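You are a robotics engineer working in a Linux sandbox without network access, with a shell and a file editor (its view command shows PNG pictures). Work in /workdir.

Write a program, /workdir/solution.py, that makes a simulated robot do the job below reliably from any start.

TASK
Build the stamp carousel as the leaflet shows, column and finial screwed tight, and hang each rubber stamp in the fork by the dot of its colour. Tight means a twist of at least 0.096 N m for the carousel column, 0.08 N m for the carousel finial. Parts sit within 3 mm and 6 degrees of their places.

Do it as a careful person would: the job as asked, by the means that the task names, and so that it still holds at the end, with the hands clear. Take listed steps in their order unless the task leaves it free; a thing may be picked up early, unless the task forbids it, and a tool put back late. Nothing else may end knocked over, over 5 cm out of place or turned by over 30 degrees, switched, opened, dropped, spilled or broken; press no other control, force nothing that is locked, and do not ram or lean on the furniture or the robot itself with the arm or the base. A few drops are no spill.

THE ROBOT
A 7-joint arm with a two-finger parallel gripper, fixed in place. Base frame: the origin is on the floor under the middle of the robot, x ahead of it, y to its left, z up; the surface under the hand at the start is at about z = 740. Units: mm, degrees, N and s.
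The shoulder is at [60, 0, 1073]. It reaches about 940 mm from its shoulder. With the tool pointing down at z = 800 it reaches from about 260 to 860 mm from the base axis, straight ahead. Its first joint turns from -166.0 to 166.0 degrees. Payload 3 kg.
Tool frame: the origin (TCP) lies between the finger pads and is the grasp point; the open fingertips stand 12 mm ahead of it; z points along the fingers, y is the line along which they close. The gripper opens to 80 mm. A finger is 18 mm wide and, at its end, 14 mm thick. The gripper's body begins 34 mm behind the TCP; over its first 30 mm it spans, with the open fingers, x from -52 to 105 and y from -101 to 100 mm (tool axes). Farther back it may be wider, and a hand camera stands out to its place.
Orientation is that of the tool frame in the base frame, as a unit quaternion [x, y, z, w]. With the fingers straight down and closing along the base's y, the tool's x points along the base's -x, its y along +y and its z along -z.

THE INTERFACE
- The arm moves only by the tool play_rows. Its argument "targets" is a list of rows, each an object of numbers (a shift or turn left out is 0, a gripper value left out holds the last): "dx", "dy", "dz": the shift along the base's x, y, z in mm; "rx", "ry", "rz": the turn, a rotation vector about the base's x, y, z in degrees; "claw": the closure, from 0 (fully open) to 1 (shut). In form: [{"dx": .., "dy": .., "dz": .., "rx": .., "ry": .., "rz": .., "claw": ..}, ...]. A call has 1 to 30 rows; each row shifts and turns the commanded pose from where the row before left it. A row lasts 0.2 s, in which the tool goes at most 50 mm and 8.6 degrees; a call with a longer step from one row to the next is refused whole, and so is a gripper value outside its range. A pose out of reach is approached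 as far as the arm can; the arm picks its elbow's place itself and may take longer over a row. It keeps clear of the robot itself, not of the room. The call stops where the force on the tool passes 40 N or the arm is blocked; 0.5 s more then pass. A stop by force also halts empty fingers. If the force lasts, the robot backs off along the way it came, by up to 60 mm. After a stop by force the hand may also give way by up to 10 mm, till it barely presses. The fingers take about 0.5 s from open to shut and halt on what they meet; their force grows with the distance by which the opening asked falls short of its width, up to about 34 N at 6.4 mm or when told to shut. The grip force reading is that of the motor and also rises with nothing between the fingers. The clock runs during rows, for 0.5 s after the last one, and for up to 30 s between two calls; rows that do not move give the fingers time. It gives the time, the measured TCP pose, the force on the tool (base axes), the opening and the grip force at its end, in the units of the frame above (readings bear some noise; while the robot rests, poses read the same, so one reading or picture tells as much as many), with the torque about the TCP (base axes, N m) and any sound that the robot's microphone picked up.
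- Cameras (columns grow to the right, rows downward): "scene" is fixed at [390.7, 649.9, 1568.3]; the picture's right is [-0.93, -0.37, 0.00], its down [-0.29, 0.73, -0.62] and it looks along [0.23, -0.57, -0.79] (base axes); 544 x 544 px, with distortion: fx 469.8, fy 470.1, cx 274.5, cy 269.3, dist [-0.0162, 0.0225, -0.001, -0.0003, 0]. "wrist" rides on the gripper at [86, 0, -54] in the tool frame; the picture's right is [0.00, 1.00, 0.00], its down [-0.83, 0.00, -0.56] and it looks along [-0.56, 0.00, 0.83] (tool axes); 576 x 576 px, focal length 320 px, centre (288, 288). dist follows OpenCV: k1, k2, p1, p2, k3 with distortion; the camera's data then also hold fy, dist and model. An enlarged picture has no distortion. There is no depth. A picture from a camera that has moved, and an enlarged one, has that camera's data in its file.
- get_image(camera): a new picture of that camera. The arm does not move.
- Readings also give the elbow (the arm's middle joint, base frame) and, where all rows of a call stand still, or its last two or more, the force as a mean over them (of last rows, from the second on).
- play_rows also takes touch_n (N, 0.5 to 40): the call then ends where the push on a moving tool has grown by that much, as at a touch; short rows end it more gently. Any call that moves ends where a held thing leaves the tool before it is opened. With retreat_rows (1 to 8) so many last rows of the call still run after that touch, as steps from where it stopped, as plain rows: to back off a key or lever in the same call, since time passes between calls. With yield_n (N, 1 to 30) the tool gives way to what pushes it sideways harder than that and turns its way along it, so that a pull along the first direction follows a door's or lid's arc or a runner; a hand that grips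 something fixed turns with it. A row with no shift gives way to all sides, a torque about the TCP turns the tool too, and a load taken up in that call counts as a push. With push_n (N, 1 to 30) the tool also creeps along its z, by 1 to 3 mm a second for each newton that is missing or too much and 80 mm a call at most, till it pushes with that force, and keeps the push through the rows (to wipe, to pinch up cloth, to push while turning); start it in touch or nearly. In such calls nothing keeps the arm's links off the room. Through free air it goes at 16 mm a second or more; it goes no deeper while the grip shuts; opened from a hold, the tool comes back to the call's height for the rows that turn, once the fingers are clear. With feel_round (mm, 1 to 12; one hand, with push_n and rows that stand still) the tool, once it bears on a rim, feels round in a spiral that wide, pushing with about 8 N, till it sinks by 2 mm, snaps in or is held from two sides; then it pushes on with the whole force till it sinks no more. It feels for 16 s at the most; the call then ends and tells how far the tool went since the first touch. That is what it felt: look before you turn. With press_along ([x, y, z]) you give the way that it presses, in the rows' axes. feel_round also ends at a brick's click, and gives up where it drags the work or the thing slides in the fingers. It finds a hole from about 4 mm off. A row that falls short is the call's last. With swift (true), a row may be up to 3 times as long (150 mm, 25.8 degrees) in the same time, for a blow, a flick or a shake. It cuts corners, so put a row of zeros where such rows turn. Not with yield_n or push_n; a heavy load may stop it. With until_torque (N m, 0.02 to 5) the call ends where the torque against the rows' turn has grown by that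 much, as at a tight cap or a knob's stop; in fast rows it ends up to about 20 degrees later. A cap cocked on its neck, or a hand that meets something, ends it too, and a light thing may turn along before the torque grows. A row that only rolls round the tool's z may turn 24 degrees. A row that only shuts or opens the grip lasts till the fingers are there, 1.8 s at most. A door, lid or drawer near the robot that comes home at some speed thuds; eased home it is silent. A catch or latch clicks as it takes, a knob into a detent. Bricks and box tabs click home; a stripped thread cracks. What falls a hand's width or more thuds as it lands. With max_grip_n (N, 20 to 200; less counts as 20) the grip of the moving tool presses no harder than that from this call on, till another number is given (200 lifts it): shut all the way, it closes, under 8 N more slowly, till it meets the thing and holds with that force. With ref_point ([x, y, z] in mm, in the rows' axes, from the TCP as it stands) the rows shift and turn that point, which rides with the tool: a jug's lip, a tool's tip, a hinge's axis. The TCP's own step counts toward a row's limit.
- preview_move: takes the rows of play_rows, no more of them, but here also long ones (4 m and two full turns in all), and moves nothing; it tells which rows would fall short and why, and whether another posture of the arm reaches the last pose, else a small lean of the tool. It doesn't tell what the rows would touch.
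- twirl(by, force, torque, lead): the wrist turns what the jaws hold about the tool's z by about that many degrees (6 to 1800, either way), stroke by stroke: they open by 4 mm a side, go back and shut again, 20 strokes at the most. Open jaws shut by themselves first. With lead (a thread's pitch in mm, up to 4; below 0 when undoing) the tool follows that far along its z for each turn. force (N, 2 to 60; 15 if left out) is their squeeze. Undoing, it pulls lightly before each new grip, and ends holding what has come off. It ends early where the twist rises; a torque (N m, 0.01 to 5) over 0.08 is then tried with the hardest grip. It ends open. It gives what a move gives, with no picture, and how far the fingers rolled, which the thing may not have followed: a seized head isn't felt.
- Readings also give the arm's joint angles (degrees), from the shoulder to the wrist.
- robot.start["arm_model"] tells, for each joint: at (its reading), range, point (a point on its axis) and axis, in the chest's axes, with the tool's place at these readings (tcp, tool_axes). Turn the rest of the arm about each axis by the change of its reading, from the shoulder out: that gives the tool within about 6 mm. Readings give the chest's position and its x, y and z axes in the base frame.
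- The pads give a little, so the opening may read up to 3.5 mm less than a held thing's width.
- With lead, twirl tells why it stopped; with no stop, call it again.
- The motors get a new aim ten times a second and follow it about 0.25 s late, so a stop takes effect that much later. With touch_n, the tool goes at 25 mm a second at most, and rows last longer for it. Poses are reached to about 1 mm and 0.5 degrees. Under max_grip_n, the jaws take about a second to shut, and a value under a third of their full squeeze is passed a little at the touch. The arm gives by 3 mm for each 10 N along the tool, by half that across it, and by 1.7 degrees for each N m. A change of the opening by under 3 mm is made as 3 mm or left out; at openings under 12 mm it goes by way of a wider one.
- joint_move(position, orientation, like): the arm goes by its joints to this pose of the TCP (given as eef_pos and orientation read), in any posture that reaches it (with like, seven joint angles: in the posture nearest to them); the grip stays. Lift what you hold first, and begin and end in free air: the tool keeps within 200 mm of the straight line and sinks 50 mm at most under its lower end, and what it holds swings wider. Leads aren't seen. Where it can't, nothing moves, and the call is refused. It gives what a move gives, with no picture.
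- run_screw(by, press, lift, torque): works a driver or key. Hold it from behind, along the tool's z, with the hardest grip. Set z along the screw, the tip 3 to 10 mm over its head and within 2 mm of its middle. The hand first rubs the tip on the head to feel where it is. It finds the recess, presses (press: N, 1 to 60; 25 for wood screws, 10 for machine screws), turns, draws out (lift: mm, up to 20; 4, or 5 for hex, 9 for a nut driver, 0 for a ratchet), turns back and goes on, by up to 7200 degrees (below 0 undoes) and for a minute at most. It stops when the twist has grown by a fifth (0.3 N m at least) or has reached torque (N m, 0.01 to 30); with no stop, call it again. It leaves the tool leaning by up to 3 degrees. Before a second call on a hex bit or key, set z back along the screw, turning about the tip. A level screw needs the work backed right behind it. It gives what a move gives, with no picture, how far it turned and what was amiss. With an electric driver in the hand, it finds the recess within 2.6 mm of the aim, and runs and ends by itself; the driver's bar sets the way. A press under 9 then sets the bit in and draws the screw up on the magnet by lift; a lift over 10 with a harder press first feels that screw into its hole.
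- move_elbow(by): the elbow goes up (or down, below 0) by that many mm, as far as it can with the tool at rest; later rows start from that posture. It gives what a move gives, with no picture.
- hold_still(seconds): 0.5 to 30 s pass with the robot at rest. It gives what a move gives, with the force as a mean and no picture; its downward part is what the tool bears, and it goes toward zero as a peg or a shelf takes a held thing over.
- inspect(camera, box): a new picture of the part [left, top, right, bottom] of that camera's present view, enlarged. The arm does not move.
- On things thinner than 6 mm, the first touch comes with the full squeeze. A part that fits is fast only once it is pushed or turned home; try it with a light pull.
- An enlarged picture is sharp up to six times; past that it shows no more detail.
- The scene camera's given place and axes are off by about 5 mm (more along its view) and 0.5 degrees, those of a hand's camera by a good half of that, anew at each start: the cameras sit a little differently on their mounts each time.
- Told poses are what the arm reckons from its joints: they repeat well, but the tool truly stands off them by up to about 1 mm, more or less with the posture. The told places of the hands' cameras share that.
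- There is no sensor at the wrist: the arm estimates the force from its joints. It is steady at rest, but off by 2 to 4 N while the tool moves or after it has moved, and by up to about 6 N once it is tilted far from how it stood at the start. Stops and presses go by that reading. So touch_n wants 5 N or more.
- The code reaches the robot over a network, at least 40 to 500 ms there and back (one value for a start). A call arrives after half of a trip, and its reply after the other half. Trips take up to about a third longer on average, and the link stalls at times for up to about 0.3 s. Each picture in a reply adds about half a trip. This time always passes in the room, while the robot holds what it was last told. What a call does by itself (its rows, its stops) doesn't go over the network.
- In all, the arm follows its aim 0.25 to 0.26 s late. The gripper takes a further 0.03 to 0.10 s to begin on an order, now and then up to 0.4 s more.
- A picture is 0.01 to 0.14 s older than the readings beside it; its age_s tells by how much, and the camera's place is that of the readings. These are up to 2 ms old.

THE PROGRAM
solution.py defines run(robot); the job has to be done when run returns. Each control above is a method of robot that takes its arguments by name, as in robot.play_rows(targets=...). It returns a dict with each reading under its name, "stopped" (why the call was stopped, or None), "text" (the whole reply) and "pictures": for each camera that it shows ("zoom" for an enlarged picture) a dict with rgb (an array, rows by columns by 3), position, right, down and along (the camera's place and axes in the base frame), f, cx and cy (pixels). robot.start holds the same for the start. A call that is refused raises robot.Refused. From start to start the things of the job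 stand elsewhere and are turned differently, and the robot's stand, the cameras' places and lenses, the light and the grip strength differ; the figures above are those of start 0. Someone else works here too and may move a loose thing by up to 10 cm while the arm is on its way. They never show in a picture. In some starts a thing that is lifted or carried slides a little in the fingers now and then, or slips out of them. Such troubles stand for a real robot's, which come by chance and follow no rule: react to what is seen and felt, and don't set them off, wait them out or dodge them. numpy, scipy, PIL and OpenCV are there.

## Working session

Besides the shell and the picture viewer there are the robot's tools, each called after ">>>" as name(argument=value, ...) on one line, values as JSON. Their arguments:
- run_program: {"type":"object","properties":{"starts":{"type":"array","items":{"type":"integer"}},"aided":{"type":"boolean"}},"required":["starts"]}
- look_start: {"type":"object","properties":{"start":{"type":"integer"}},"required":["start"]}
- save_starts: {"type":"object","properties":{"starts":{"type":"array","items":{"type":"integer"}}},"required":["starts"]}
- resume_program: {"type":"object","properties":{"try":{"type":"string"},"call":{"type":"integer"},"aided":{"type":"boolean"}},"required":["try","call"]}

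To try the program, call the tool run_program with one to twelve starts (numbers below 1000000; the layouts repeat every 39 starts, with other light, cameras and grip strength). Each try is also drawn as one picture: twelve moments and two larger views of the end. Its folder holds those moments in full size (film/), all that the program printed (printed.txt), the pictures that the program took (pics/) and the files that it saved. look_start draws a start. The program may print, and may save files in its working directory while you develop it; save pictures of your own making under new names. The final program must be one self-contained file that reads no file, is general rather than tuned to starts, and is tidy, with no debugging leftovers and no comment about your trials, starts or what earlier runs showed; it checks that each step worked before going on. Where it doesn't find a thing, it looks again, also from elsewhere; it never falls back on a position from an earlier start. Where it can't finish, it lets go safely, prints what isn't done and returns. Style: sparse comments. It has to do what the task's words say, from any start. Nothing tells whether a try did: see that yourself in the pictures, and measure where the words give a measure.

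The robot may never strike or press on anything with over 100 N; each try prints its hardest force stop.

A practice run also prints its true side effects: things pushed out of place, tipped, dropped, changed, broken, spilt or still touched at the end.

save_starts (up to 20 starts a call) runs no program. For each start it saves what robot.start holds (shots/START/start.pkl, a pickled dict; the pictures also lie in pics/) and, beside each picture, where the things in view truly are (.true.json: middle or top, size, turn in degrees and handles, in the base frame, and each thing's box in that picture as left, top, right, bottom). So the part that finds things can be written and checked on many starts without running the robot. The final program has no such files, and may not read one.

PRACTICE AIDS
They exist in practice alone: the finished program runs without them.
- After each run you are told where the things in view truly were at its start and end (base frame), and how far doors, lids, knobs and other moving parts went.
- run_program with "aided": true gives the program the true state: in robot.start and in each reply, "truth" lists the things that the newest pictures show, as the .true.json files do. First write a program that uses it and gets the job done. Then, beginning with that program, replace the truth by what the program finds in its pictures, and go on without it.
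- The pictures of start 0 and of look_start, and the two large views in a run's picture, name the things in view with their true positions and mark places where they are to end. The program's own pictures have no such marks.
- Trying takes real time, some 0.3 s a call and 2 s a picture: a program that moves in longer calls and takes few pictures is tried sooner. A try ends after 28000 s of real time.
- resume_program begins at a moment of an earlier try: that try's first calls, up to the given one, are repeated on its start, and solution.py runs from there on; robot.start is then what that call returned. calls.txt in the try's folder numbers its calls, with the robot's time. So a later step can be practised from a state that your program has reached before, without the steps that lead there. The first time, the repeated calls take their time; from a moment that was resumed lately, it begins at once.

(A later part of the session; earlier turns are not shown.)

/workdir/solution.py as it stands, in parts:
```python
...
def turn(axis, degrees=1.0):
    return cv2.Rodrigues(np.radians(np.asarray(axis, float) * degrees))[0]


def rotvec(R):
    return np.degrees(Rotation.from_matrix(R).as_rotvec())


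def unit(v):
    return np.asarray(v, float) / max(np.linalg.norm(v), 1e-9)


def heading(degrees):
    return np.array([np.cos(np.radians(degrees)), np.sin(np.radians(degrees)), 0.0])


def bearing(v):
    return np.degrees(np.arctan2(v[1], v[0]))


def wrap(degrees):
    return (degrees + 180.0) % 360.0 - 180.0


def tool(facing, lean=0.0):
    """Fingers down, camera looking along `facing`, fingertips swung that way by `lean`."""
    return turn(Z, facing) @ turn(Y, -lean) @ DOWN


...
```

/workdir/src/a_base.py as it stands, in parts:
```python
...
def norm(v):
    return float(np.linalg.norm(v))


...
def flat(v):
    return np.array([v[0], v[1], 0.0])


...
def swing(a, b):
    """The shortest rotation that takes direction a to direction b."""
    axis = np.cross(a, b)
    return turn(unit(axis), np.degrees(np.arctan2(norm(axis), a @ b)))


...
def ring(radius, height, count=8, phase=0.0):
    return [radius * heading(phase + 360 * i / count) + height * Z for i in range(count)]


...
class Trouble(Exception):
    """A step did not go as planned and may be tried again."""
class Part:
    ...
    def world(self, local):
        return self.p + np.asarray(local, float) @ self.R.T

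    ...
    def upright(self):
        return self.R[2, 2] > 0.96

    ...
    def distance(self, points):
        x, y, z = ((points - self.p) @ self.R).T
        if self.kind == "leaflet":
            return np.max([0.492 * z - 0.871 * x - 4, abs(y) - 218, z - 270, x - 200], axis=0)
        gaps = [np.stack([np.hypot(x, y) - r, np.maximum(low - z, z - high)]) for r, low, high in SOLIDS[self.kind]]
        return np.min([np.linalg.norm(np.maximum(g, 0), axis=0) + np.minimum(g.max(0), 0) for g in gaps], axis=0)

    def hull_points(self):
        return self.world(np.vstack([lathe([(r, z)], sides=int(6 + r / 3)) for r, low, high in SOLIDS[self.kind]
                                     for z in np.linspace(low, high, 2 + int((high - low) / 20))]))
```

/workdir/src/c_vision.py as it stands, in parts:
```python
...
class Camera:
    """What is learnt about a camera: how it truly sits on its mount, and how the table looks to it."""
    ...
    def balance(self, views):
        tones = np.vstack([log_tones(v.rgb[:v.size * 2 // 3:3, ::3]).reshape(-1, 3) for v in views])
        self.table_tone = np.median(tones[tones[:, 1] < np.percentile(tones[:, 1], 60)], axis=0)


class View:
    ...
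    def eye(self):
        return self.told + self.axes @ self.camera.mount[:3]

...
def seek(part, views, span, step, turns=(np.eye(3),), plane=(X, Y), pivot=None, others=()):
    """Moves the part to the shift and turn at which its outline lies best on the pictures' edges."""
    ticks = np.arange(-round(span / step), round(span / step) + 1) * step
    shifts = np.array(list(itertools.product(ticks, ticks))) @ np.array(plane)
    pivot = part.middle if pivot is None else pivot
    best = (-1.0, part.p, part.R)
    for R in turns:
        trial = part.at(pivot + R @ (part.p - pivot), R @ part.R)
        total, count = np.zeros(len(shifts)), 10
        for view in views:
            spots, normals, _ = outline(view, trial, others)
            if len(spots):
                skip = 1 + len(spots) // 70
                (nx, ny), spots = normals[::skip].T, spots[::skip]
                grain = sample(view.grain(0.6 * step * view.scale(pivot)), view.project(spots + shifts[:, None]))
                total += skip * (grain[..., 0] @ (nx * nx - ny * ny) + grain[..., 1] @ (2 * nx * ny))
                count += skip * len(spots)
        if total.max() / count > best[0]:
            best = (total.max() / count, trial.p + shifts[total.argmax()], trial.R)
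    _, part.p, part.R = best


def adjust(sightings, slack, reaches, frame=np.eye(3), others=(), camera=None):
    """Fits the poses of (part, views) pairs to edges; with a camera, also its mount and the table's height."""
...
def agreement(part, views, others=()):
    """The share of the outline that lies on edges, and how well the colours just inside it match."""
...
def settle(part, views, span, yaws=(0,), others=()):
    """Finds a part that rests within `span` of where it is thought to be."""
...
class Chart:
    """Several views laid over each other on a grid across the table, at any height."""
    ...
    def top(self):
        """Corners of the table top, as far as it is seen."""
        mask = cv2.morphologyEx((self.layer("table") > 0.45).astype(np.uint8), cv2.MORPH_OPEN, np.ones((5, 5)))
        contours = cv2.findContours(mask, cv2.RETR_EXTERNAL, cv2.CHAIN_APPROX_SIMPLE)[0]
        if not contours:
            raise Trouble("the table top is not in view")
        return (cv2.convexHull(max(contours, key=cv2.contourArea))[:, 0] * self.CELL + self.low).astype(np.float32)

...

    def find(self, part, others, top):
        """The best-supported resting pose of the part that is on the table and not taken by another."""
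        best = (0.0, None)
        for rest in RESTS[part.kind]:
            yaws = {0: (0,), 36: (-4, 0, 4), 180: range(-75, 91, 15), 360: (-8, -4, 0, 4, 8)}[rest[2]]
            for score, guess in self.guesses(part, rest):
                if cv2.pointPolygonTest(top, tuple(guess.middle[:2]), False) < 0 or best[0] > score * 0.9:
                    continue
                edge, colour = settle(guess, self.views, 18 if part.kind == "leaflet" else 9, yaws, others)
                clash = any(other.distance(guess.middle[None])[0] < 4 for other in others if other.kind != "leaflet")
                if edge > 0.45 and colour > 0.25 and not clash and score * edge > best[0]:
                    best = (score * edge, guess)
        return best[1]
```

```bash
cd /workdir/src; df -h /workdir | tail -1; cat > b_arm.py <<'E'


class Arm:
    """Kinematics of the arm, from the model that the robot gives at the start."""

    def __init__(self, start):
        model = start["arm_model"]
        axes = np.array(start["chest axes"], float).T
        origin = np.array(start["chest position"], float)
        self.zero = np.array(model["at"], float)
        self.low, self.high = np.array(model["range"], float).T + [[6], [-6]]
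        self.low[3] = 30.0  # the elbow is straight just short of this
        self.points = np.array(model["point"], float) @ axes.T + origin
        self.axes = np.array([unit(axes @ a) for a in model["axis"]])
        self.tcp = axes @ model["tcp"] + origin
        self.frame = Rotation.from_matrix(axes @ np.array(model["tool_axes"], float).T).as_matrix()
        self.base = flat(self.points[0])

    def forward(self, q):
        R, t, points, axes = np.eye(3), np.zeros(3), [], []
        for point, axis, angle in zip(self.points, self.axes, q - self.zero):
            points.append(R @ point + t)
            axes.append(R @ axis)
            R = R @ turn(axis, angle)
            t = points[-1] - R @ point
        return R @ self.tcp + t, R @ self.frame, np.array(points), np.array(axes)

    def solve(self, p, R, q, relax=0):
        """Joint angles near q for a tool pose, or None. For `relax` steps the elbow is drawn upright."""
        q = np.array(q, float)
        for i in range(40):
            tcp, frame, points, axes = self.forward(q)
            error = np.r_[(p - tcp) / 300, cv2.Rodrigues(R @ frame.T)[0].ravel()]
            if norm(error) < 1.5e-3 and i >= relax:
                return q
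            J = np.vstack([np.cross(axes, tcp - points).T / 300, axes.T])
            error *= min(1, 0.4 / max(norm(error), 1e-9))
            pull = np.zeros(7)
            pull[2] = -0.8 * np.radians(q[2]) * (i < relax)
            for _ in range(2):
                inverse = J.T @ np.linalg.inv(J @ J.T + 1e-3 * np.eye(6))
                step = np.degrees(inverse @ (error - J @ pull) + pull)
                stuck = (q + step < self.low) | (q + step > self.high)
                if not stuck.any():
                    break
                J[:, stuck] = 0
            q = np.clip(q + step * min(1, 25 / max(abs(step).max(), 1e-9)), self.low, self.high)
        return None

    def posture(self, p, R):
        """An elbow-up posture for a tool pose, or None."""
        if norm(p - 207 * R[:, 2] - self.points[0]) > 812:
            return None
        azimuth, middle = bearing(p - self.base), (self.low[6] + self.high[6]) / 2
        roll = middle + wrap(azimuth - bearing(R[:, 1]) + 90 - middle)
        q = self.solve(p, R, [azimuth, 15, 0, 115, 0, 50, roll], relax=8)
        return q if q is not None and abs(q[2]) < 60 and abs(q[4]) < 125 else None

    def balls(self, q):
        """Balls (x, y, z, radius) that enclose the forearm and the wrist."""
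        _, _, points, axes = self.forward(q)
        elbow, wrist = points[3], points[5]
        spine = [(*(wrist + share * (elbow - wrist)), 66) for share in np.linspace(0, 1, 7)]
        cheeks = [(*(wrist + share * (elbow - wrist) + side * axes[5]), 52) for side in (-70, 70) for share in (0, 0.2)]
        return np.array(spine + cheeks + [(*(wrist + points[6]) / 2, 62)])


class Hand:
    """The robot's controls, in absolute poses."""

    def __init__(self, robot):
        self.robot, self.arm, self.camera = robot, Arm(robot.start), Camera()
        self.note(robot.start)

    def note(self, reply, aim=None):
        self.reply, self.stopped = reply, reply["stopped"]
        self.p, self.R = np.array(reply["eef_pos"], float), Rotation.from_quat(reply["orientation"]).as_matrix()
        self.q, self.width = np.array(reply["joint angles"], float), reply["width"]
        self.force = np.array(reply["wrist_force"], float)
        self.arrived = aim is not None and not self.stopped and norm(aim[0] - self.p) < 6
        self.aim = aim if self.arrived else (self.p, self.R)
        return self.arrived

    def call(self, control, aim=None, **arguments):
        try:
            return self.note(getattr(self.robot, control)(**arguments), aim)
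        except self.robot.Refused as refusal:
            raise Trouble(f"{control} was refused: {refusal}") from None

    def follow(self, poses, **options):
        for first in range(0, len(poses), 30):
            rows, (p, R) = [], self.aim
            for next_p, next_R in poses[first:first + 30]:
                change = np.r_[next_p - p, rotvec(next_R @ R.T)]
                rows.append(dict(zip(("dx", "dy", "dz", "rx", "ry", "rz"), change.tolist())))
                p, R = next_p, next_R
            if not self.call("play_rows", (p, R), targets=rows, **options):
                return False
        return True

    def line(self, p, R=None, speed=120, **options):
        start_p, start_R = self.aim
        spin = rotvec((start_R if R is None else R) @ start_R.T)
        count = 1 + int(max(norm(p - start_p) / (0.2 * speed), norm(spin) / 7))
        steps = [0.4] + [1] * (count - 1) + [0.6, 0.25] if speed > 30 else [1] * count
        shares = np.cumsum(steps) / sum(steps)
        return self.follow([(start_p + s * (p - start_p), turn(s * spin) @ start_R) for s in shares], **options)

    def shift(self, by, speed=120, **options):
        return self.line(self.aim[0] + by, None, speed, **options)

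    def orbit(self, centre, angle, rate=20, sink=0.0, **options):
        """Turns the tool about the upright line through `centre`."""
        start_p, start_R = self.aim
        steps = [0.25, 0.6] + [1] * (1 + int(abs(angle) / (0.2 * rate))) + [0.7, 0.4, 0.2, 0.1]
        shares = np.cumsum(steps) / sum(steps)
        return self.follow([(centre + turn(Z, s * angle) @ (start_p - centre) - s * sink * Z,
                             turn(Z, s * angle) @ start_R) for s in shares], **options)

    def joints(self, p, R, q):
        return self.call("joint_move", (p, R), position=p.tolist(),
                         orientation=Rotation.from_matrix(R).as_quat().tolist(), like=q.tolist())

    def jaws(self, width):
        self.call("play_rows", self.aim, targets=[{"claw": float(np.clip(1 - width / 80, 0, 1))}])

    def rest(self, seconds=0.5):
        self.call("hold_still", self.aim, seconds=seconds)

    def picture(self):
        return View(self.robot.get_image(camera="wrist")["pictures"]["wrist"], self.camera, self.width)

    def close_up(self, points, margin=10):
        """An enlarged picture that takes in the given points."""
        local = ((points - self.p) @ self.R - LENS) @ LENS_AXES
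        depth = np.maximum(local[:, 2:], 30)
        uv, pad = 288 + 320 * local[:, :2] / depth, 320 * margin / depth
        low, high = np.clip((uv - pad).min(0), 0, 576), np.clip((uv + pad).max(0), 0, 576)
        half = int(np.clip((high - low).max() / 2, 56, 288))
        if half > 260:
            return self.picture()
        u, v = np.clip((low + high) / 2, half, 576 - half).astype(int).tolist()
        reply = self.robot.inspect(camera="wrist", box=[u - half, v - half, u + half, v + half])
        return View(reply["pictures"]["zoom"], self.camera, self.width)
E
cat > d_cell.py <<'E'


class Cell:
    """The table, what stands on it, and safe ways of moving among it."""

    def __init__(self, robot):
        self.hand = Hand(robot)
        self.arm, self.camera = self.hand.arm, self.hand.camera
        self.table, self.top = 740.0, None
        self.leaflet, self.wheel, self.foot, self.column, self.finial, self.collar = (
            Part(kind) for kind in ("leaflet", "wheel", "foot", "column", "finial", "collar"))
        self.stamps = [Part("stamp", colour) for colour in PAINTS]
        self.parts = [self.leaflet, self.wheel, self.foot, self.column, *self.stamps, self.finial, self.collar]
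        self.held, self.grasp = None, None

    def others(self, *but):
        names = {part.name for part in (*but, self.held) if part}
        return [part for part in self.parts if part.p is not None and part.name not in names]

    # Clearances

    def gap(self, balls, obstacles, floor_bonus=0.0):
        least = (balls[:, 2] - balls[:, 3]).min() - self.table + floor_bonus
        for part in obstacles:
            size = {"leaflet": 330, "wheel": 110, "column": 80, "foot": 70}.get(part.kind, 45)
            near = balls[np.linalg.norm(balls[:, :3] - part.middle, axis=1) - balls[:, 3] - size < min(least, 40)]
            if len(near):
                least = min(least, (part.distance(near[:, :3]) - near[:, 3]).min())
        return least

    def room(self, p, R, width, obstacles, load=None, q=None):
        """The least gap between the obstacles and the hand, its load (in the tool frame) and the arm."""
        fingers = FINGER_BALLS + [0, width / 2, 0, 0]
        tips = np.vstack([fingers, fingers * [1, -1, 1, 1]] + ([] if load is None else [load]))
        tips, body = (np.c_[p + balls[:, :3] @ R.T, balls[:, 3]] for balls in (tips, HAND_BALLS))
        if q is not None:
            body = np.vstack([body, self.arm.balls(q)])
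        return min(self.gap(tips, obstacles, floor_bonus=15), self.gap(body, obstacles))

    def load(self, grasp=None):
        grasp = grasp or self.grasp
        return None if grasp is None else np.pad(grasp.hull_points(), ((0, 0), (0, 1)))

    def slide_room(self, p, R, by, width, obstacles, load=None):
        count = 2 + int(norm(by) / 18)
        return min(self.room(p + s * by, R, width, obstacles, load) for s in np.linspace(0, 1, count))

    def travel(self, p, R):
        """Goes up as far as needed, across by the joints, and down to the pose."""
        hand, obstacles, load = self.hand, self.others(), self.load()
        start_p, start_R = hand.aim
        goal_q = self.arm.posture(p, R)
        if goal_q is None:
            raise Trouble("the pose is out of reach")
        ends = [self.room(*pose, hand.width, obstacles, load, q) for pose, q in ((hand.aim, hand.q), ((p, R), goal_q))]
        margin = min(20, min(ends) - 3)
        heights = [0] + [h for h in self.table + np.arange(100, 460, 40) if h > min(start_p[2], p[2]) + 10]
        for height, back in itertools.product(heights, (0, 70)):
            ups = [max(height - end[2], 0) * Z for end in (start_p, p)]
            ups = [up - back * unit(flat(end - self.arm.base)) * (norm(up) > 0) for up, end in zip(ups, (start_p, p))]
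            from_q = self.arm.solve(start_p + ups[0], start_R, hand.q) if norm(ups[0]) else hand.q
            to_q = self.arm.solve(p + ups[1], R, goal_q)
            if from_q is None or to_q is None:
                continue
            slides = (self.slide_room(*end, up, hand.width, obstacles, load) for end, up in zip((hand.aim, (p, R)), ups))
            legs = min(slides) >= min(margin, 4) and self.legs(from_q, to_q, obstacles, load, margin)
            if not legs:
                continue
            arrived = not norm(ups[0]) or hand.shift(ups[0])
            for q in legs[:-1]:
                arrived = arrived and hand.joints(*self.arm.forward(q)[:2], q)
            arrived = arrived and hand.joints(p + ups[1], R, to_q)
            self.check(arrived and (not norm(ups[1]) or hand.line(p, R)))
            return
        raise Trouble("no clear way leads to the pose")

    def legs(self, from_q, to_q, obstacles, load, margin):
        """The postures to pass through on a straight way in joint space, or None if it is not clear."""
        path = np.linspace(from_q, to_q, 3 + int(abs(to_q - from_q).max() / 4))
        poses = [self.arm.forward(q)[:2] for q in path]
        if any(self.room(*pose, self.hand.width, obstacles, load, q) < margin for pose, q in zip(poses, path)):
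            return None
        spots = np.array([p for p, _ in poses])
        stray = np.linalg.norm(spots - np.linspace(spots[0], spots[-1], len(spots)), axis=1).max()
        sag = min(spots[0, 2], spots[-1, 2]) - spots[:, 2].min()
        return list(np.linspace(from_q, to_q, 2 + int(max(stray / 120, sag / 30)))[1:])

    def check(self, arrived=True):
        """Raises if the load is gone or a move was cut short."""
        if self.held and self.hand.width < 3:
            lost, self.held, self.grasp = self.held, None, None
            lost.p = None
            raise Trouble(f"the {lost.name} slipped out of the fingers")
        if not arrived:
            raise Trouble(f"a move was cut short: {self.hand.stopped or 'it fell short'}")

    # Looking

    def survey(self, sideways=0.0):
        """Pictures of all of the table that lies within reach."""
        views = []
        azimuths = np.arange(-130, 131, 26) + sideways
        near = [(a, 440, 390, -8) for a in azimuths if self.on_table(self.arm.base + 620 * heading(a), 60)]
        far = [(a, 640, 335, -14) for a in azimuths + 13 if self.on_table(self.arm.base + 830 * heading(a), 60)]
        if near and abs(self.hand.q[0] - near[0][0]) > abs(self.hand.q[0] - near[-1][0]):
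            near, far = near[::-1], far[::-1]
        self.hand.jaws(80)
        for azimuth, radius, height, lean in near + far[::-1]:
            try:
                self.travel(self.arm.base + radius * heading(azimuth) + (self.table + height) * Z, tool(azimuth, lean))
            except Trouble:
                continue
            views.append(self.hand.picture())
        return views

    def on_table(self, point, margin=0.0):
        return cv2.pointPolygonTest(self.top, (float(point[0]), float(point[1])), True) >= margin

    def chart(self, views):
        return Chart(views, self.table, self.top.min(0) - 30, self.top.max(0) + 30)

    def first_look(self):
        pictures, scene = self.hand.robot.start["pictures"], Camera()
        views = [View(pictures["scene"], scene), View(pictures["wrist"], self.camera, self.hand.width)]
        for view in views:
            view.camera.balance([view])
        self.top = Chart(views, self.table, (-500, -1100), (1300, 1100)).top()
        for sideways in (0, 13, 6):
            views = self.survey(sideways)
            self.camera.balance(views)
            self.top = Chart(views, self.table, (-500, -1100), (1300, 1100)).top()
            found = self.chart(views).find(self.wheel, [], self.top, lenient=True)
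            if found:
                break
        else:
            raise Trouble("the wheel is not to be seen")
        self.wheel.p, self.wheel.R = found.p, found.R
        self.calibrate(views, [8, 6, 4, 3, 2, 2, 1, 1])
        self.locate(self.parts, views)
        self.calibrate(views + self.views_around(self.wheel), [4, 3, 2, 1.5, 1, 0.7, 0.6, 0.6])

    def calibrate(self, views, reaches):
        self.table += adjust([(self.wheel, views)], [9, 9, 0, 0, 0, 9], reaches, camera=self.camera)

    def views_around(self, part):
        views, outward = [], bearing(part.p - self.arm.base)
        reach = norm(flat(part.p - self.arm.base))
        for side, height, lean in ((0, 300, 0), (-70, 210, 10), (0, 170, 28), (70, 210, 10), (150, 220, -25)):
            R = tool(outward + side, lean)
            for p in (part.p + height * Z - 0.4 * height * heading(outward + side) * np.tan(np.radians(lean + 15))
                      - back * heading(outward) for back in max(reach - 780, 0) + np.array([0, 50, 100])):
                try:
                    self.travel(p, R)
                except Trouble:
                    continue
                views.append(self.hand.close_up(part.world(ring(DOT_RADIUS + 10, 10))))
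                break
        return views

    def locate(self, parts, views):
        chart = self.chart(views)
        for part in parts:
            part.p = None
        for part in parts:
            found = chart.find(part, self.others(), self.top)
            if found:
                part.p, part.R, part.label_known = found.p, found.R, False
E
python3 - <<'E'
s=open('c_vision.py').read()
s=s.replace("def find(self, part, others, top):","def find(self, part, others, top, lenient=False):").replace("if edge > 0.45 and","if edge > (0.25 if lenient else 0.45) and")
open('c_vision.py','w').write(s)
E
cat > ../dev/rec.py <<'E'


class Recorder:
    def __init__(self, robot):
        self.robot, self.start, self.Refused, self.log = robot, robot.start, robot.Refused, []
        self.truth = {t['name']: t for t in robot.start.get('truth', [])}
        self.out = open('calls.pkl', 'wb')
        self.put(('start', {}, robot.start))

    def put(self, item):
        import pickle
        name, kw, r = item
        if isinstance(r, dict):
            r = dict(r)
            if name != 'start':
                r['pictures'] = {c: {k: v for k, v in p.items() if k != 'rgb'} for c, p in r['pictures'].items()}
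        pickle.dump((name, kw, r), self.out); self.out.flush(); self.log.append(name)

    def __getattr__(self, name):
        def call(**kw):
            try:
                r = getattr(self.robot, name)(**kw)
            except self.robot.Refused as e:
                self.put((name, kw, str(e))); raise
            self.put((name, kw, r))
            for t in r.get('truth', []): self.truth[t['name']] = t
            return r
        return call


np.set_printoptions(precision=2, suppress=True, linewidth=200)
_run = globals().get('run')


def run(robot):
    (globals().get('experiment') or _run)(Recorder(robot) if hasattr(robot, 'start') and not hasattr(robot, 'offline') else robot)
E
cat > ../dev/mk.sh <<'E'
#!/bin/bash
# mk.sh [exp file]: dev build with recorder;  mk.sh final: clean build
cd /workdir
if [ "$1" = final ]; then cat src/*.py > solution.py; else cat src/*.py ${1:+dev/$1} dev/rec.py > solution.py; fi
python3 -m py_compile solution.py && rm -rf __pycache__
E
chmod +x ../dev/mk.sh
cat > ../dev/exp.py <<'E'


def say(h,tag):
    r=h.reply; print(tag,h.p,'F',h.force,'T',r['wrist_torque'],'w',h.width,'|',h.stopped,{k:v for k,v in r.items() if k not in ('stopped','text','time_s','eef_pos','orientation','wrist_force','wrist_torque','width','finger_force','joint angles','elbow','chest position','chest axes','truth','pictures') and 'joints allow' not in k})
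def experiment(robot):
    c=Cell(robot); h=c.hand
    c.first_look()
    print('mount',c.camera.mount,c.table,[p.name for p in c.parts if p.p is None])
    col,foot=c.column,c.foot
    az=bearing(foot.p-c.arm.base); vs=[]
    for side in (-60,60):
        c.travel(foot.p+150*Z,tool(az+side)); vs.append(h.close_up(foot.hull_points())); vs.append(h.close_up(foot.world([30*Z,42*Z]),15))
    print('foot',foot.p,settle(foot,vs,3),foot.p)
    R=tool(bearing(col.R[:,2]),-45); p=col.world(121*Z)+2*Z
    h.jaws(30); c.travel(p+70*Z,R)
    print('col',col.p,settle(col,[h.close_up(col.hull_points())],6,(-3,0,3)),col.p,col.R[:,2])
    R=tool(bearing(col.R[:,2]),-45); p=col.world(121*Z)+2*Z
    h.line(p,R,60); say(h,'down'); h.jaws(0); say(h,'shut')
    def inhand(tag):
        v=h.close_up(col.hull_points()); 
        adjust([(col,[v])],[3,.5,3,.5,4,.5],[3,2,1.5,1,.7,.6,.6],frame=v.hand_R)
        c.grasp=col.at((col.p-v.hand_p)@v.hand_R,v.hand_R.T@col.R); print(tag,agreement(col,[v]),c.grasp.p,c.grasp.R[:,2]); return v
    def sync(): col.p,col.R=h.p+h.R@c.grasp.p,h.R@c.grasp.R
    inhand('table'); c.held=col
    h.shift(90*Z); sync(); inhand('lifted'); say(h,'lifted')
    def pose(facing,z):
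        R=tool(facing,45); R=swing(R@c.grasp.R[:,2],Z)@R; return foot.p+z*Z-R@c.grasp.p,R
    f=az+60
    c.travel(*pose(f,STUD_TOP+25)); sync(); v=inhand('hover'); say(h,'hover'); print(h.q)
    f2=foot.at(foot.p); print('foot now',settle(f2,[h.picture()],3,others=[col]),f2.p)
    h.line(*pose(f,STUD_TOP+3),40); say(h,'above')
    h.line(*pose(f,STUD_TOP-8),4,touch_n=6); say(h,'touch'); sync(); print(col.p-foot.p); inhand('touch'); print(col.p-foot.p)
    h.call('play_rows',targets=[{}]*5,push_n=8,press_along=[0,0,-1]); say(h,'push'); sync(); inhand('push'); print(col.p-foot.p)
    h.orbit(foot.p,-100,20,0.4); say(h,'orbit'); print(h.q); sync(); inhand('orbit'); print(col.p-foot.p)
    h.jaws(30); c.held=c.grasp=None; h.rest(1); h.shift(-50*h.R[:,2]+20*Z)
    vs=[]
    for side in (-60,60):
        c.travel(foot.p+235*Z,tool(az+side)); vs.append(h.close_up(col.hull_points()))
    adjust([(col,vs)],[3,3,3,3,3,0],[3,2,1.5,1,.7,.6,.6]); print('standing',agreement(col,vs),col.p-foot.p,col.R[:,2])
    h.line(col.world(124*Z),tool(az+60),50); say(h,'top')
    for i in range(6):
        h.call('twirl',by=1800,force=20,torque=0.13,lead=1.25); say(h,'twirl')
        if i==0: print(h.reply['text'])
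        h.picture()
E
../dev/mk.sh exp.py
```

```text
/dev/vda        252G  1.9G   80G   3% /
```

>>> run_program(starts=[1])

```text
start 1: the program ran to its end; ended at 273 s after 76 calls; force stops 0; side effects: none; picture: runs/009_start1/film.png
truly, at the start (base frame, mm): carousel wheel middle [695.0, 525.0, 755.0], turned -124.0 degrees; brass collar middle [523.0, 349.0, 744.0], turned -147.0 degrees; red rubber stamp middle [573.0, -146.0, 776.0], turned 175.0 degrees; orange rubber stamp middle [740.0, -163.0, 776.0], turned -90.0 degrees; yellow rubber stamp middle [446.0, 8.0, 776.0], turned -162.0 degrees; green rubber stamp middle [549.0, -36.0, 776.0], turned -104.0 degrees; blue rubber stamp middle [682.0, -11.0, 776.0], turned -80.0 degrees; purple rubber stamp middle [660.0, -89.0, 776.0], turned -157.0 degrees; pink rubber stamp middle [411.0, -199.0, 776.0], turned 7.0 degrees; brown rubber stamp middle [544.0, -234.0, 776.0], turned -94.0 degrees; black rubber stamp middle [721.0, -233.0, 776.0], turned -93.0 degrees; white rubber stamp middle [483.0, -67.0, 776.0], turned -84.0 degrees; carousel column middle [500.0, 149.0, 757.0], turned 138.0 degrees; carousel finial middle [389.0, 142.0, 755.0], turned -132.0 degrees; carousel foot middle [610.0, 100.0, 761.0], turned -90.0 degrees
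truly, at the end (base frame, mm): carousel wheel middle [695.0, 525.0, 755.0], turned -124.0 degrees; brass collar middle [523.0, 349.0, 744.0], turned -147.0 degrees; red rubber stamp middle [573.0, -146.0, 776.0], turned 175.0 degrees; orange rubber stamp middle [740.0, -163.0, 776.0], turned -90.0 degrees; yellow rubber stamp middle [446.0, 8.0, 776.0], turned -162.0 degrees; green rubber stamp middle [549.0, -36.0, 776.0], turned -104.0 degrees; blue rubber stamp middle [682.0, -11.0, 776.0], turned -80.0 degrees; purple rubber stamp middle [660.0, -89.0, 776.0], turned -157.0 degrees; pink rubber stamp middle [411.0, -199.0, 776.0], turned 7.0 degrees; brown rubber stamp middle [544.0, -234.0, 776.0], turned -94.0 degrees; black rubber stamp middle [721.0, -233.0, 776.0], turned -93.0 degrees; white rubber stamp middle [483.0, -67.0, 776.0], turned -84.0 degrees; carousel column middle [605.0, 97.0, 843.0], turned -133.0 degrees; carousel finial middle [389.0, 142.0, 755.0], turned -132.0 degrees; carousel foot middle [605.0, 97.0, 761.0], turned -114.0 degrees; carousel leaflet middle [897.0, 115.0, 873.0], turned -79.0 degrees
.2] T [0.08, -0.05, -0.07] w 9.1 | None {}
[-0.08 -0.54 34.29]
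touch (np.float64(0.9272807995018931), np.float64(0.4371508865524794)) [81.37 -0.91 90.34] [-0.69  0.01 -0.72]
[ 0.14  0.28 33.72]
push [608.9  97.  894.3] F [ 2.4 -2.1  7.7] T [-0.01, 0.21, 0.08] w 9.1 | None {'mean force': [2.25, -2.74, 5.7]}
push (np.float64(0.9275832755028168), np.float64(0.4730188702058075)) [81.69 -0.54 89.88] [-0.69  0.   -0.72]
[ 0.25  0.16 32.58]
orbit [607.5 101.  893.9] F [ 3.  -0.8  6. ] T [0.11, -0.09, 0.04] w 9.1 | None {}
[  72.3   44.9  -53.9  111.7  164.8  -16.2 -101.2]
orbit (np.float64(0.9241234701733256), np.float64(0.5320930331945419)) [81.9  -0.73 89.49] [-0.7   0.   -0.72]
[ 0.54 -0.23 32.18]
standing (np.float64(0.8349728627955957), np.float64(0.9039250350406612)) [ 0.19  1.35 32.7 ] [ 0. -0.  1.]
top [609.4 101.  897. ] F [ 0.4 -1.1  0.2] T [0.07, -0.07, -0.03] w 30.1 | None {}
twirl [609.  100.6 893.9] F [ 1.3 -0.4  0.3] T [0.0, 0.14, -0.09] w 17.9 | None {'mean force': [0.77, -0.36, -0.04], 'fingers rolled': 1100.0, 'strokes': 7}
time_s: 175.7
eef_pos: [609.0, 100.6, 893.9]
orientation: [0.91, 0.415, 0.004, -0.008]
wrist_force: [1.3, -0.4, 0.3]
mean force: [0.77, -0.36, -0.04]
wrist_torque: [0.0, 0.14, -0.09]
width: 17.9
finger_force: 0.0
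joint angles: [61.8, 26.6, -52.2, 124.2, 32.5, 43.3, 118.8]
elbow: [206.1, 134.0, 1333.1]
chest position: [-0.0, 0.2, 1072.8]
chest axes: [[1.0, 0.0, 0.0], [0.0, 1.0, 0.0], [0.0, 0.0, 1.0]]
fingers rolled: 1100.0
strokes: 7
twirl [606.2  97.6 891.7] F [ 1.6 -0.8  0.3] T [-0.13, 0.05, -0.01] w 38.1 | the twist at the wrist rose to the torque asked for {'mean force': [1.63, -0.73, 0.2], 'fingers rolled': 406.0, 'strokes': 5}
twirl [605.8  97.3 891.7] F [ 1.6 -1.   0.8] T [0.14, -0.01, -0.17] w 17.9 | the twist at the wrist rose to the torque asked for {'mean force': [1.51, -0.94, 0.66], 'fingers rolled': 3.0, 'strokes': 2}
twirl [606.   97.1 891.6] F [ 1.6 -0.6 -0.5] T [0.15, 0.06, -0.08] w 17.4 | the twist at the wrist rose to the torque asked for {'mean force': [1.56, -0.58, -0.47], 'fingers rolled': 18.0, 'strokes': 2}
twirl [606.   97.  891.7] F [ 0.8 -1.8  0.3] T [0.21, -0.14, -0.04] w 17.4 | the twist at the wrist rose to the torque asked for {'mean force': [0.85, -1.87, 0.21], 'fingers rolled': 2.0, 'strokes': 2}
twirl [605.6  96.9 891.6] F [-0.3 -0.6  0.3] T [0.0, -0.21, -0.03] w 16.6 | the twist at the wrist rose to the torque asked for {'mean force': [-0.29, -0.56, 0.36], 'fingers rolled': 2.0, 'strokes': 2}
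```

```bash
cd /workdir && ls && wc -l src/*.py dev/*.py && cat src/a_base.py
```

```text
dev
lay.py
mont.py
pics
runs
shots
solution.py
src
start0
  196 src/a_base.py
  144 src/b_arm.py
  327 src/c_vision.py
  167 src/d_cell.py
   63 dev/ba.py
   23 dev/col.py
   44 dev/exp.py
   49 dev/geo.py
   12 dev/hand.py
   89 dev/kin.py
    7 dev/leaf.py
   36 dev/rec.py
  146 dev/see.py
   15 dev/t_det.py
 1318 total
"""Builds the stamp carousel and hangs the stamps. Units: mm, degrees, N."""
import copy
import itertools

import cv2
import numpy as np
from scipy.ndimage import gaussian_filter1d
from scipy.optimize import linear_sum_assignment
from scipy.spatial.transform import Rotation

X, Y, Z = np.eye(3)
DOWN = np.diag([-1.0, 1.0, -1.0])


def turn(axis, degrees=1.0):
    return cv2.Rodrigues(np.radians(np.asarray(axis, float) * degrees))[0]


def rotvec(R):
    return np.degrees(Rotation.from_matrix(R).as_rotvec())


def norm(v):
    return float(np.linalg.norm(v))


def unit(v):
    return np.asarray(v, float) / max(norm(v), 1e-9)


def flat(v):
    return np.array([v[0], v[1], 0.0])


def heading(degrees):
    return np.array([np.cos(np.radians(degrees)), np.sin(np.radians(degrees)), 0.0])


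def bearing(v):
    return float(np.degrees(np.arctan2(v[1], v[0])))


def wrap(degrees):
    return (degrees + 180.0) % 360.0 - 180.0


def swing(a, b):
    """The shortest rotation that takes direction a to direction b."""
    axis = np.cross(a, b)
    return turn(unit(axis), np.degrees(np.arctan2(norm(axis), a @ b)))


def tool(facing, lean=0.0):
    """Fingers down, camera looking along `facing`, fingertips swung that way by `lean`."""
    return turn(Z, facing) @ turn(Y, -lean) @ DOWN


def lathe(profile, at=(0, 0), sides=36):
    angles = np.linspace(0, 2 * np.pi, sides, endpoint=False)
    return np.vstack([np.c_[at[0] + r * np.cos(angles), at[1] + r * np.sin(angles), np.full(sides, z)]
                      for r, z in profile])


def cuboid(xs, ys, zs):
    return np.array(list(itertools.product(xs, ys, zs)), float)


def ring(radius, height, count=8, phase=0.0):
    return [radius * heading(phase + 360 * i / count) + height * Z for i in range(count)]


# The hand, in the tool frame. Finger shapes are for the +y finger of shut jaws.
LENS = np.array([86.0, 0.0, -53.6])
LENS_AXES = turn(Y, -34.22) @ np.array([Y, -X, Z]).T
FINGER_SHAPES = [cuboid((-9.5, 9.5), (0, 14.5), (-7, 12.5)),
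                 np.vstack([cuboid((-10, 10), (7, 15), (-6,)), cuboid((-12, 12), (8, 26), (-24, -36))])]
PALM_FACE = cuboid((-18, 18), (-100, 100), (-60, -34))
FINGER_BALLS = np.array([(x, y, z, 4.0) for x in (-5, 5) for y, z in
                         ((4, 8), (10, 8), (4, -2), (10, -2), (14, -11), (18, -18), (21, -25), (21, -32))])
HAND_BALLS = np.array([(0, y, z, r) for y in range(-84, 85, 14) for z, r in ((-53, 20), (-76, 24), (-100, 24))]
                      + [(-43, y, z, 11) for y in (-9, 9) for z in (-54, -65, -76)]
                      + [(95, 0, -66, 22), (72, 0, -76, 10), (56, 0, -83, 10), (40, 0, -90, 10)]
                      + [(0, 0, z, 48) for z in (-135, -165, -200, -235)]
                      + [(*v, 26) for v in ring(66, -130)], float)

# Log brightness, log red over blue and log greenness, each less that of the table top.
PAINTS = {"white": (0.65, 0.23, 0.02), "black": (-0.7, 0.31, -0.04), "yellow": (0.15, 1.55, 0.52),
          "orange": (-0.15, 1.52, 0.04), "red": (-0.3, 1.32, -0.47), "brown": (-0.45, 0.7, -0.05),
          "pink": (0.35, 0.5, -0.37), "purple": (-0.2, -0.03, -0.58), "blue": (-0.15, -0.72, -0.16),
          "green": (-0.28, 0.19, 0.6)}
TONES = dict(PAINTS, beech=(-0.05, 0.8, 0.04), walnut=(-0.42, 0.7, -0.11), brass=(0.0, 0.95, 0.15),
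             iron=(-0.5, 0.28, -0.01), steel=(0.05, 0.26, 0.01), paper=(0.6, 0.36, 0.05))
GREY = np.array([0.25, 0.0])

STUD_TOP, BOSS_TOP = 42.0, 28.0
COLUMN_LENGTH, FLANGE_TOP, SPINDLE_TOP = 150.6, 100.0, 139.6
PLATE, HUB_TOP, COLLAR_HEIGHT = 3.6, 29.5, 8.5
DOT_RADIUS, SEAT_RADIUS, RIM_RADIUS = 58.0, 83.0, 104.0
KNOB_BASE = 44.5

# Convex pieces as (stuff, corners); later ones are drawn over earlier ones.
SHAPES = {
    "foot": [("iron", lathe([(65.7, 1.8), (65.7, 5.7), (63.7, 8.6)], sides=72)),
             ("steel", lathe([(4, BOSS_TOP), (4, 39), (2.8, STUD_TOP)]))],
    "column": [("walnut", lathe([(15.9, 0), (15.9, 5), (11.35, 10)])),
               ("walnut", lathe([(11.35, 10), (11.35, 87.6)])),
               ("walnut", lathe([(11.35, 87.6), (17.85, 95.8), (17.85, FLANGE_TOP)])),
               ("steel", lathe([(4.9, FLANGE_TOP), (4.9, 138.3), (4.3, SPINDLE_TOP)])),
               ("steel", lathe([(2.8, SPINDLE_TOP), (2.8, 149.3), (1.5, COLUMN_LENGTH)]))],
    "wheel": [("dot", lathe([(9.47, PLATE)], at)) for at in ring(DOT_RADIUS, 0, 10)]
             + [("steel", lathe([(14, PLATE), (14, 27.4), (13, HUB_TOP)])), ("hole", lathe([(5.28, HUB_TOP)]))],
    "collar": [("brass", lathe([(11.9, 7.6), (11.6, 8.3)])), ("hole", lathe([(5.34, 7.7)]))],
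    "finial": [("walnut", lathe([(11.8, 0), (12.4, 1.6), (12.45, 15.4), (10.5, 21.9), (5, 28.1), (1, 30)]))],
    "stamp": [("beech", cuboid((-18.8, 18.8), (-8.8, 8.8), (2.5, 15.1))),
              ("paint", lathe([(6.45, 15.1), (4.47, 18.1)])), ("paint", lathe([(4.47, 18), (4.47, 46)])),
              ("paint", lathe([(9, KNOB_BASE), (11.95, 49.2), (11.97, 63.3), (9, 69.4), (0.5, 71.3)]))],
    "leaflet": [("paper", np.array([(x, y, z) for x, z in ((0, 2), (150, 266)) for y in (-212, 212)], float))],
}
# Cylinders (radius, bottom, top) that enclose each kind of part.
SOLIDS = {
    "foot": [(66, 0, 10), (42, 0, 16), (21, 0, BOSS_TOP), (4, 0, STUD_TOP)],
    "column": [(16, 0, 9), (11.5, 0, 90), (18, 90, FLANGE_TOP), (5, 0, COLUMN_LENGTH)],
    "wheel": [(RIM_RADIUS, 0, 6), (14, 0, HUB_TOP)],
    "collar": [(12, 0, COLLAR_HEIGHT)],
    "finial": [(12.5, 0, 30)],
    "stamp": [(21, 0, 15), (6, 0, 45), (12, 45, 72)],
}
# Ways of resting on the table: attitude, height of the origin, period of the yaw.
RESTS = {
    "foot": [(np.eye(3), 0, 0)],
    "column": [(turn(Y, 88.3), 14.5, 360), (np.eye(3), 0, 0)],
    "wheel": [(np.eye(3), 0, 36)],
    "collar": [(np.eye(3), 0, 0)],
    "finial": [(np.eye(3), 0, 0), (turn(Y, 90), 12.4, 360)],
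    "stamp": [(np.eye(3), 0, 180), (turn(Y, 86) @ turn(Z, 90), 8.7, 360), (turn(Y, 98), 19, 360)],
    "leaflet": [(np.eye(3), 0, 360)],
}
# Points where a part's colour should show (weight over 0) or should not (under 0).
MARKS = {
    "foot": [("iron", v, 1) for v in ring(50, 11) + ring(30, 16, 4)] + [("table", v, 1) for v in ring(82, 0, 12)],
    "column": [("walnut", z * Z, 1) for z in (8, 25, 42, 59, 76, 93)] + [("steel", z * Z, 0.5) for z in (112, 130)]
              + [("walnut", v, -0.5) for v in cuboid((0,), (-26, 26), (20, 50, 80))]
              + [("walnut", z * Z, -0.5) for z in (-18, 125)],
    "wheel": [("dot", v, 1) for v in ring(DOT_RADIUS, PLATE, 10)]
             + [("dot", v, -0.5) for v in ring(DOT_RADIUS, PLATE, 10, 18) + ring(86, PLATE, 10, 18)],
    "collar": [("brass", v, 1) for v in ring(8.5, 8)] + [("brass", v, -1) for v in ring(19, 8)],
    "finial": [("walnut", v, 1) for v in ring(5, 15, 4)] + [("walnut", v, -0.5) for v in ring(23, 15)],
    "stamp": [("paint", v, 1) for v in ring(5, 58, 4)] + [("paint", v, -0.5) for v in ring(25, 58)]
             + [("beech", v, 0.7) for v in cuboid((-13, 13), (0,), (12,))],
    "leaflet": [("paper", np.array([0.57 * z, y, z]), 1) for z in (10, 45) for y in (-196, -150, -25, 25, 150, 196)]
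               + [("paper", np.array([-18.0, y, 0]), -1) for y in (-196, -100, 0, 100, 196)]
               + [("paper", np.array([0.57 * z, y, z]), -1) for z in (10, 45) for y in (-230, 230)],
}


class Trouble(Exception):
    """A step did not go as planned and may be tried again."""


class Part:
    def __init__(self, kind, colour=None):
        self.kind, self.colour = kind, colour
        self.name = f"{colour} {kind}" if colour else kind
        self.p, self.R = None, np.eye(3)
        self.fitted = False
        self.label_known = False

    def at(self, p, R=None):
        other = copy.copy(self)
        other.p, other.R = np.array(p, float), self.R if R is None else R
        return other

    def world(self, local):
        return self.p + np.asarray(local, float) @ self.R.T

    @property
    def upright(self):
        return self.R[2, 2] > 0.96

    @property
    def middle(self):
        return self.world(Z * max(points[:, 2].max() for _, points in SHAPES[self.kind]) / 2)

    def pieces(self):
        return [(self.colour if stuff == "paint" else stuff, self.world(points)) for stuff, points in SHAPES[self.kind]]

    def distance(self, points):
        x, y, z = ((points - self.p) @ self.R).T
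        if self.kind == "leaflet":
            return np.max([0.492 * z - 0.871 * x - 4, abs(y) - 218, z - 270, x - 200], axis=0)
        gaps = [np.stack([np.hypot(x, y) - r, np.maximum(low - z, z - high)]) for r, low, high in SOLIDS[self.kind]]
        return np.min([np.linalg.norm(np.maximum(g, 0), axis=0) + np.minimum(g.max(0), 0) for g in gaps], axis=0)

    def hull_points(self):
        return self.world(np.vstack([lathe([(r, z)], sides=int(6 + r / 3)) for r, low, high in SOLIDS[self.kind]
                                     for z in np.linspace(low, high, 2 + int((high - low) / 20))]))
```

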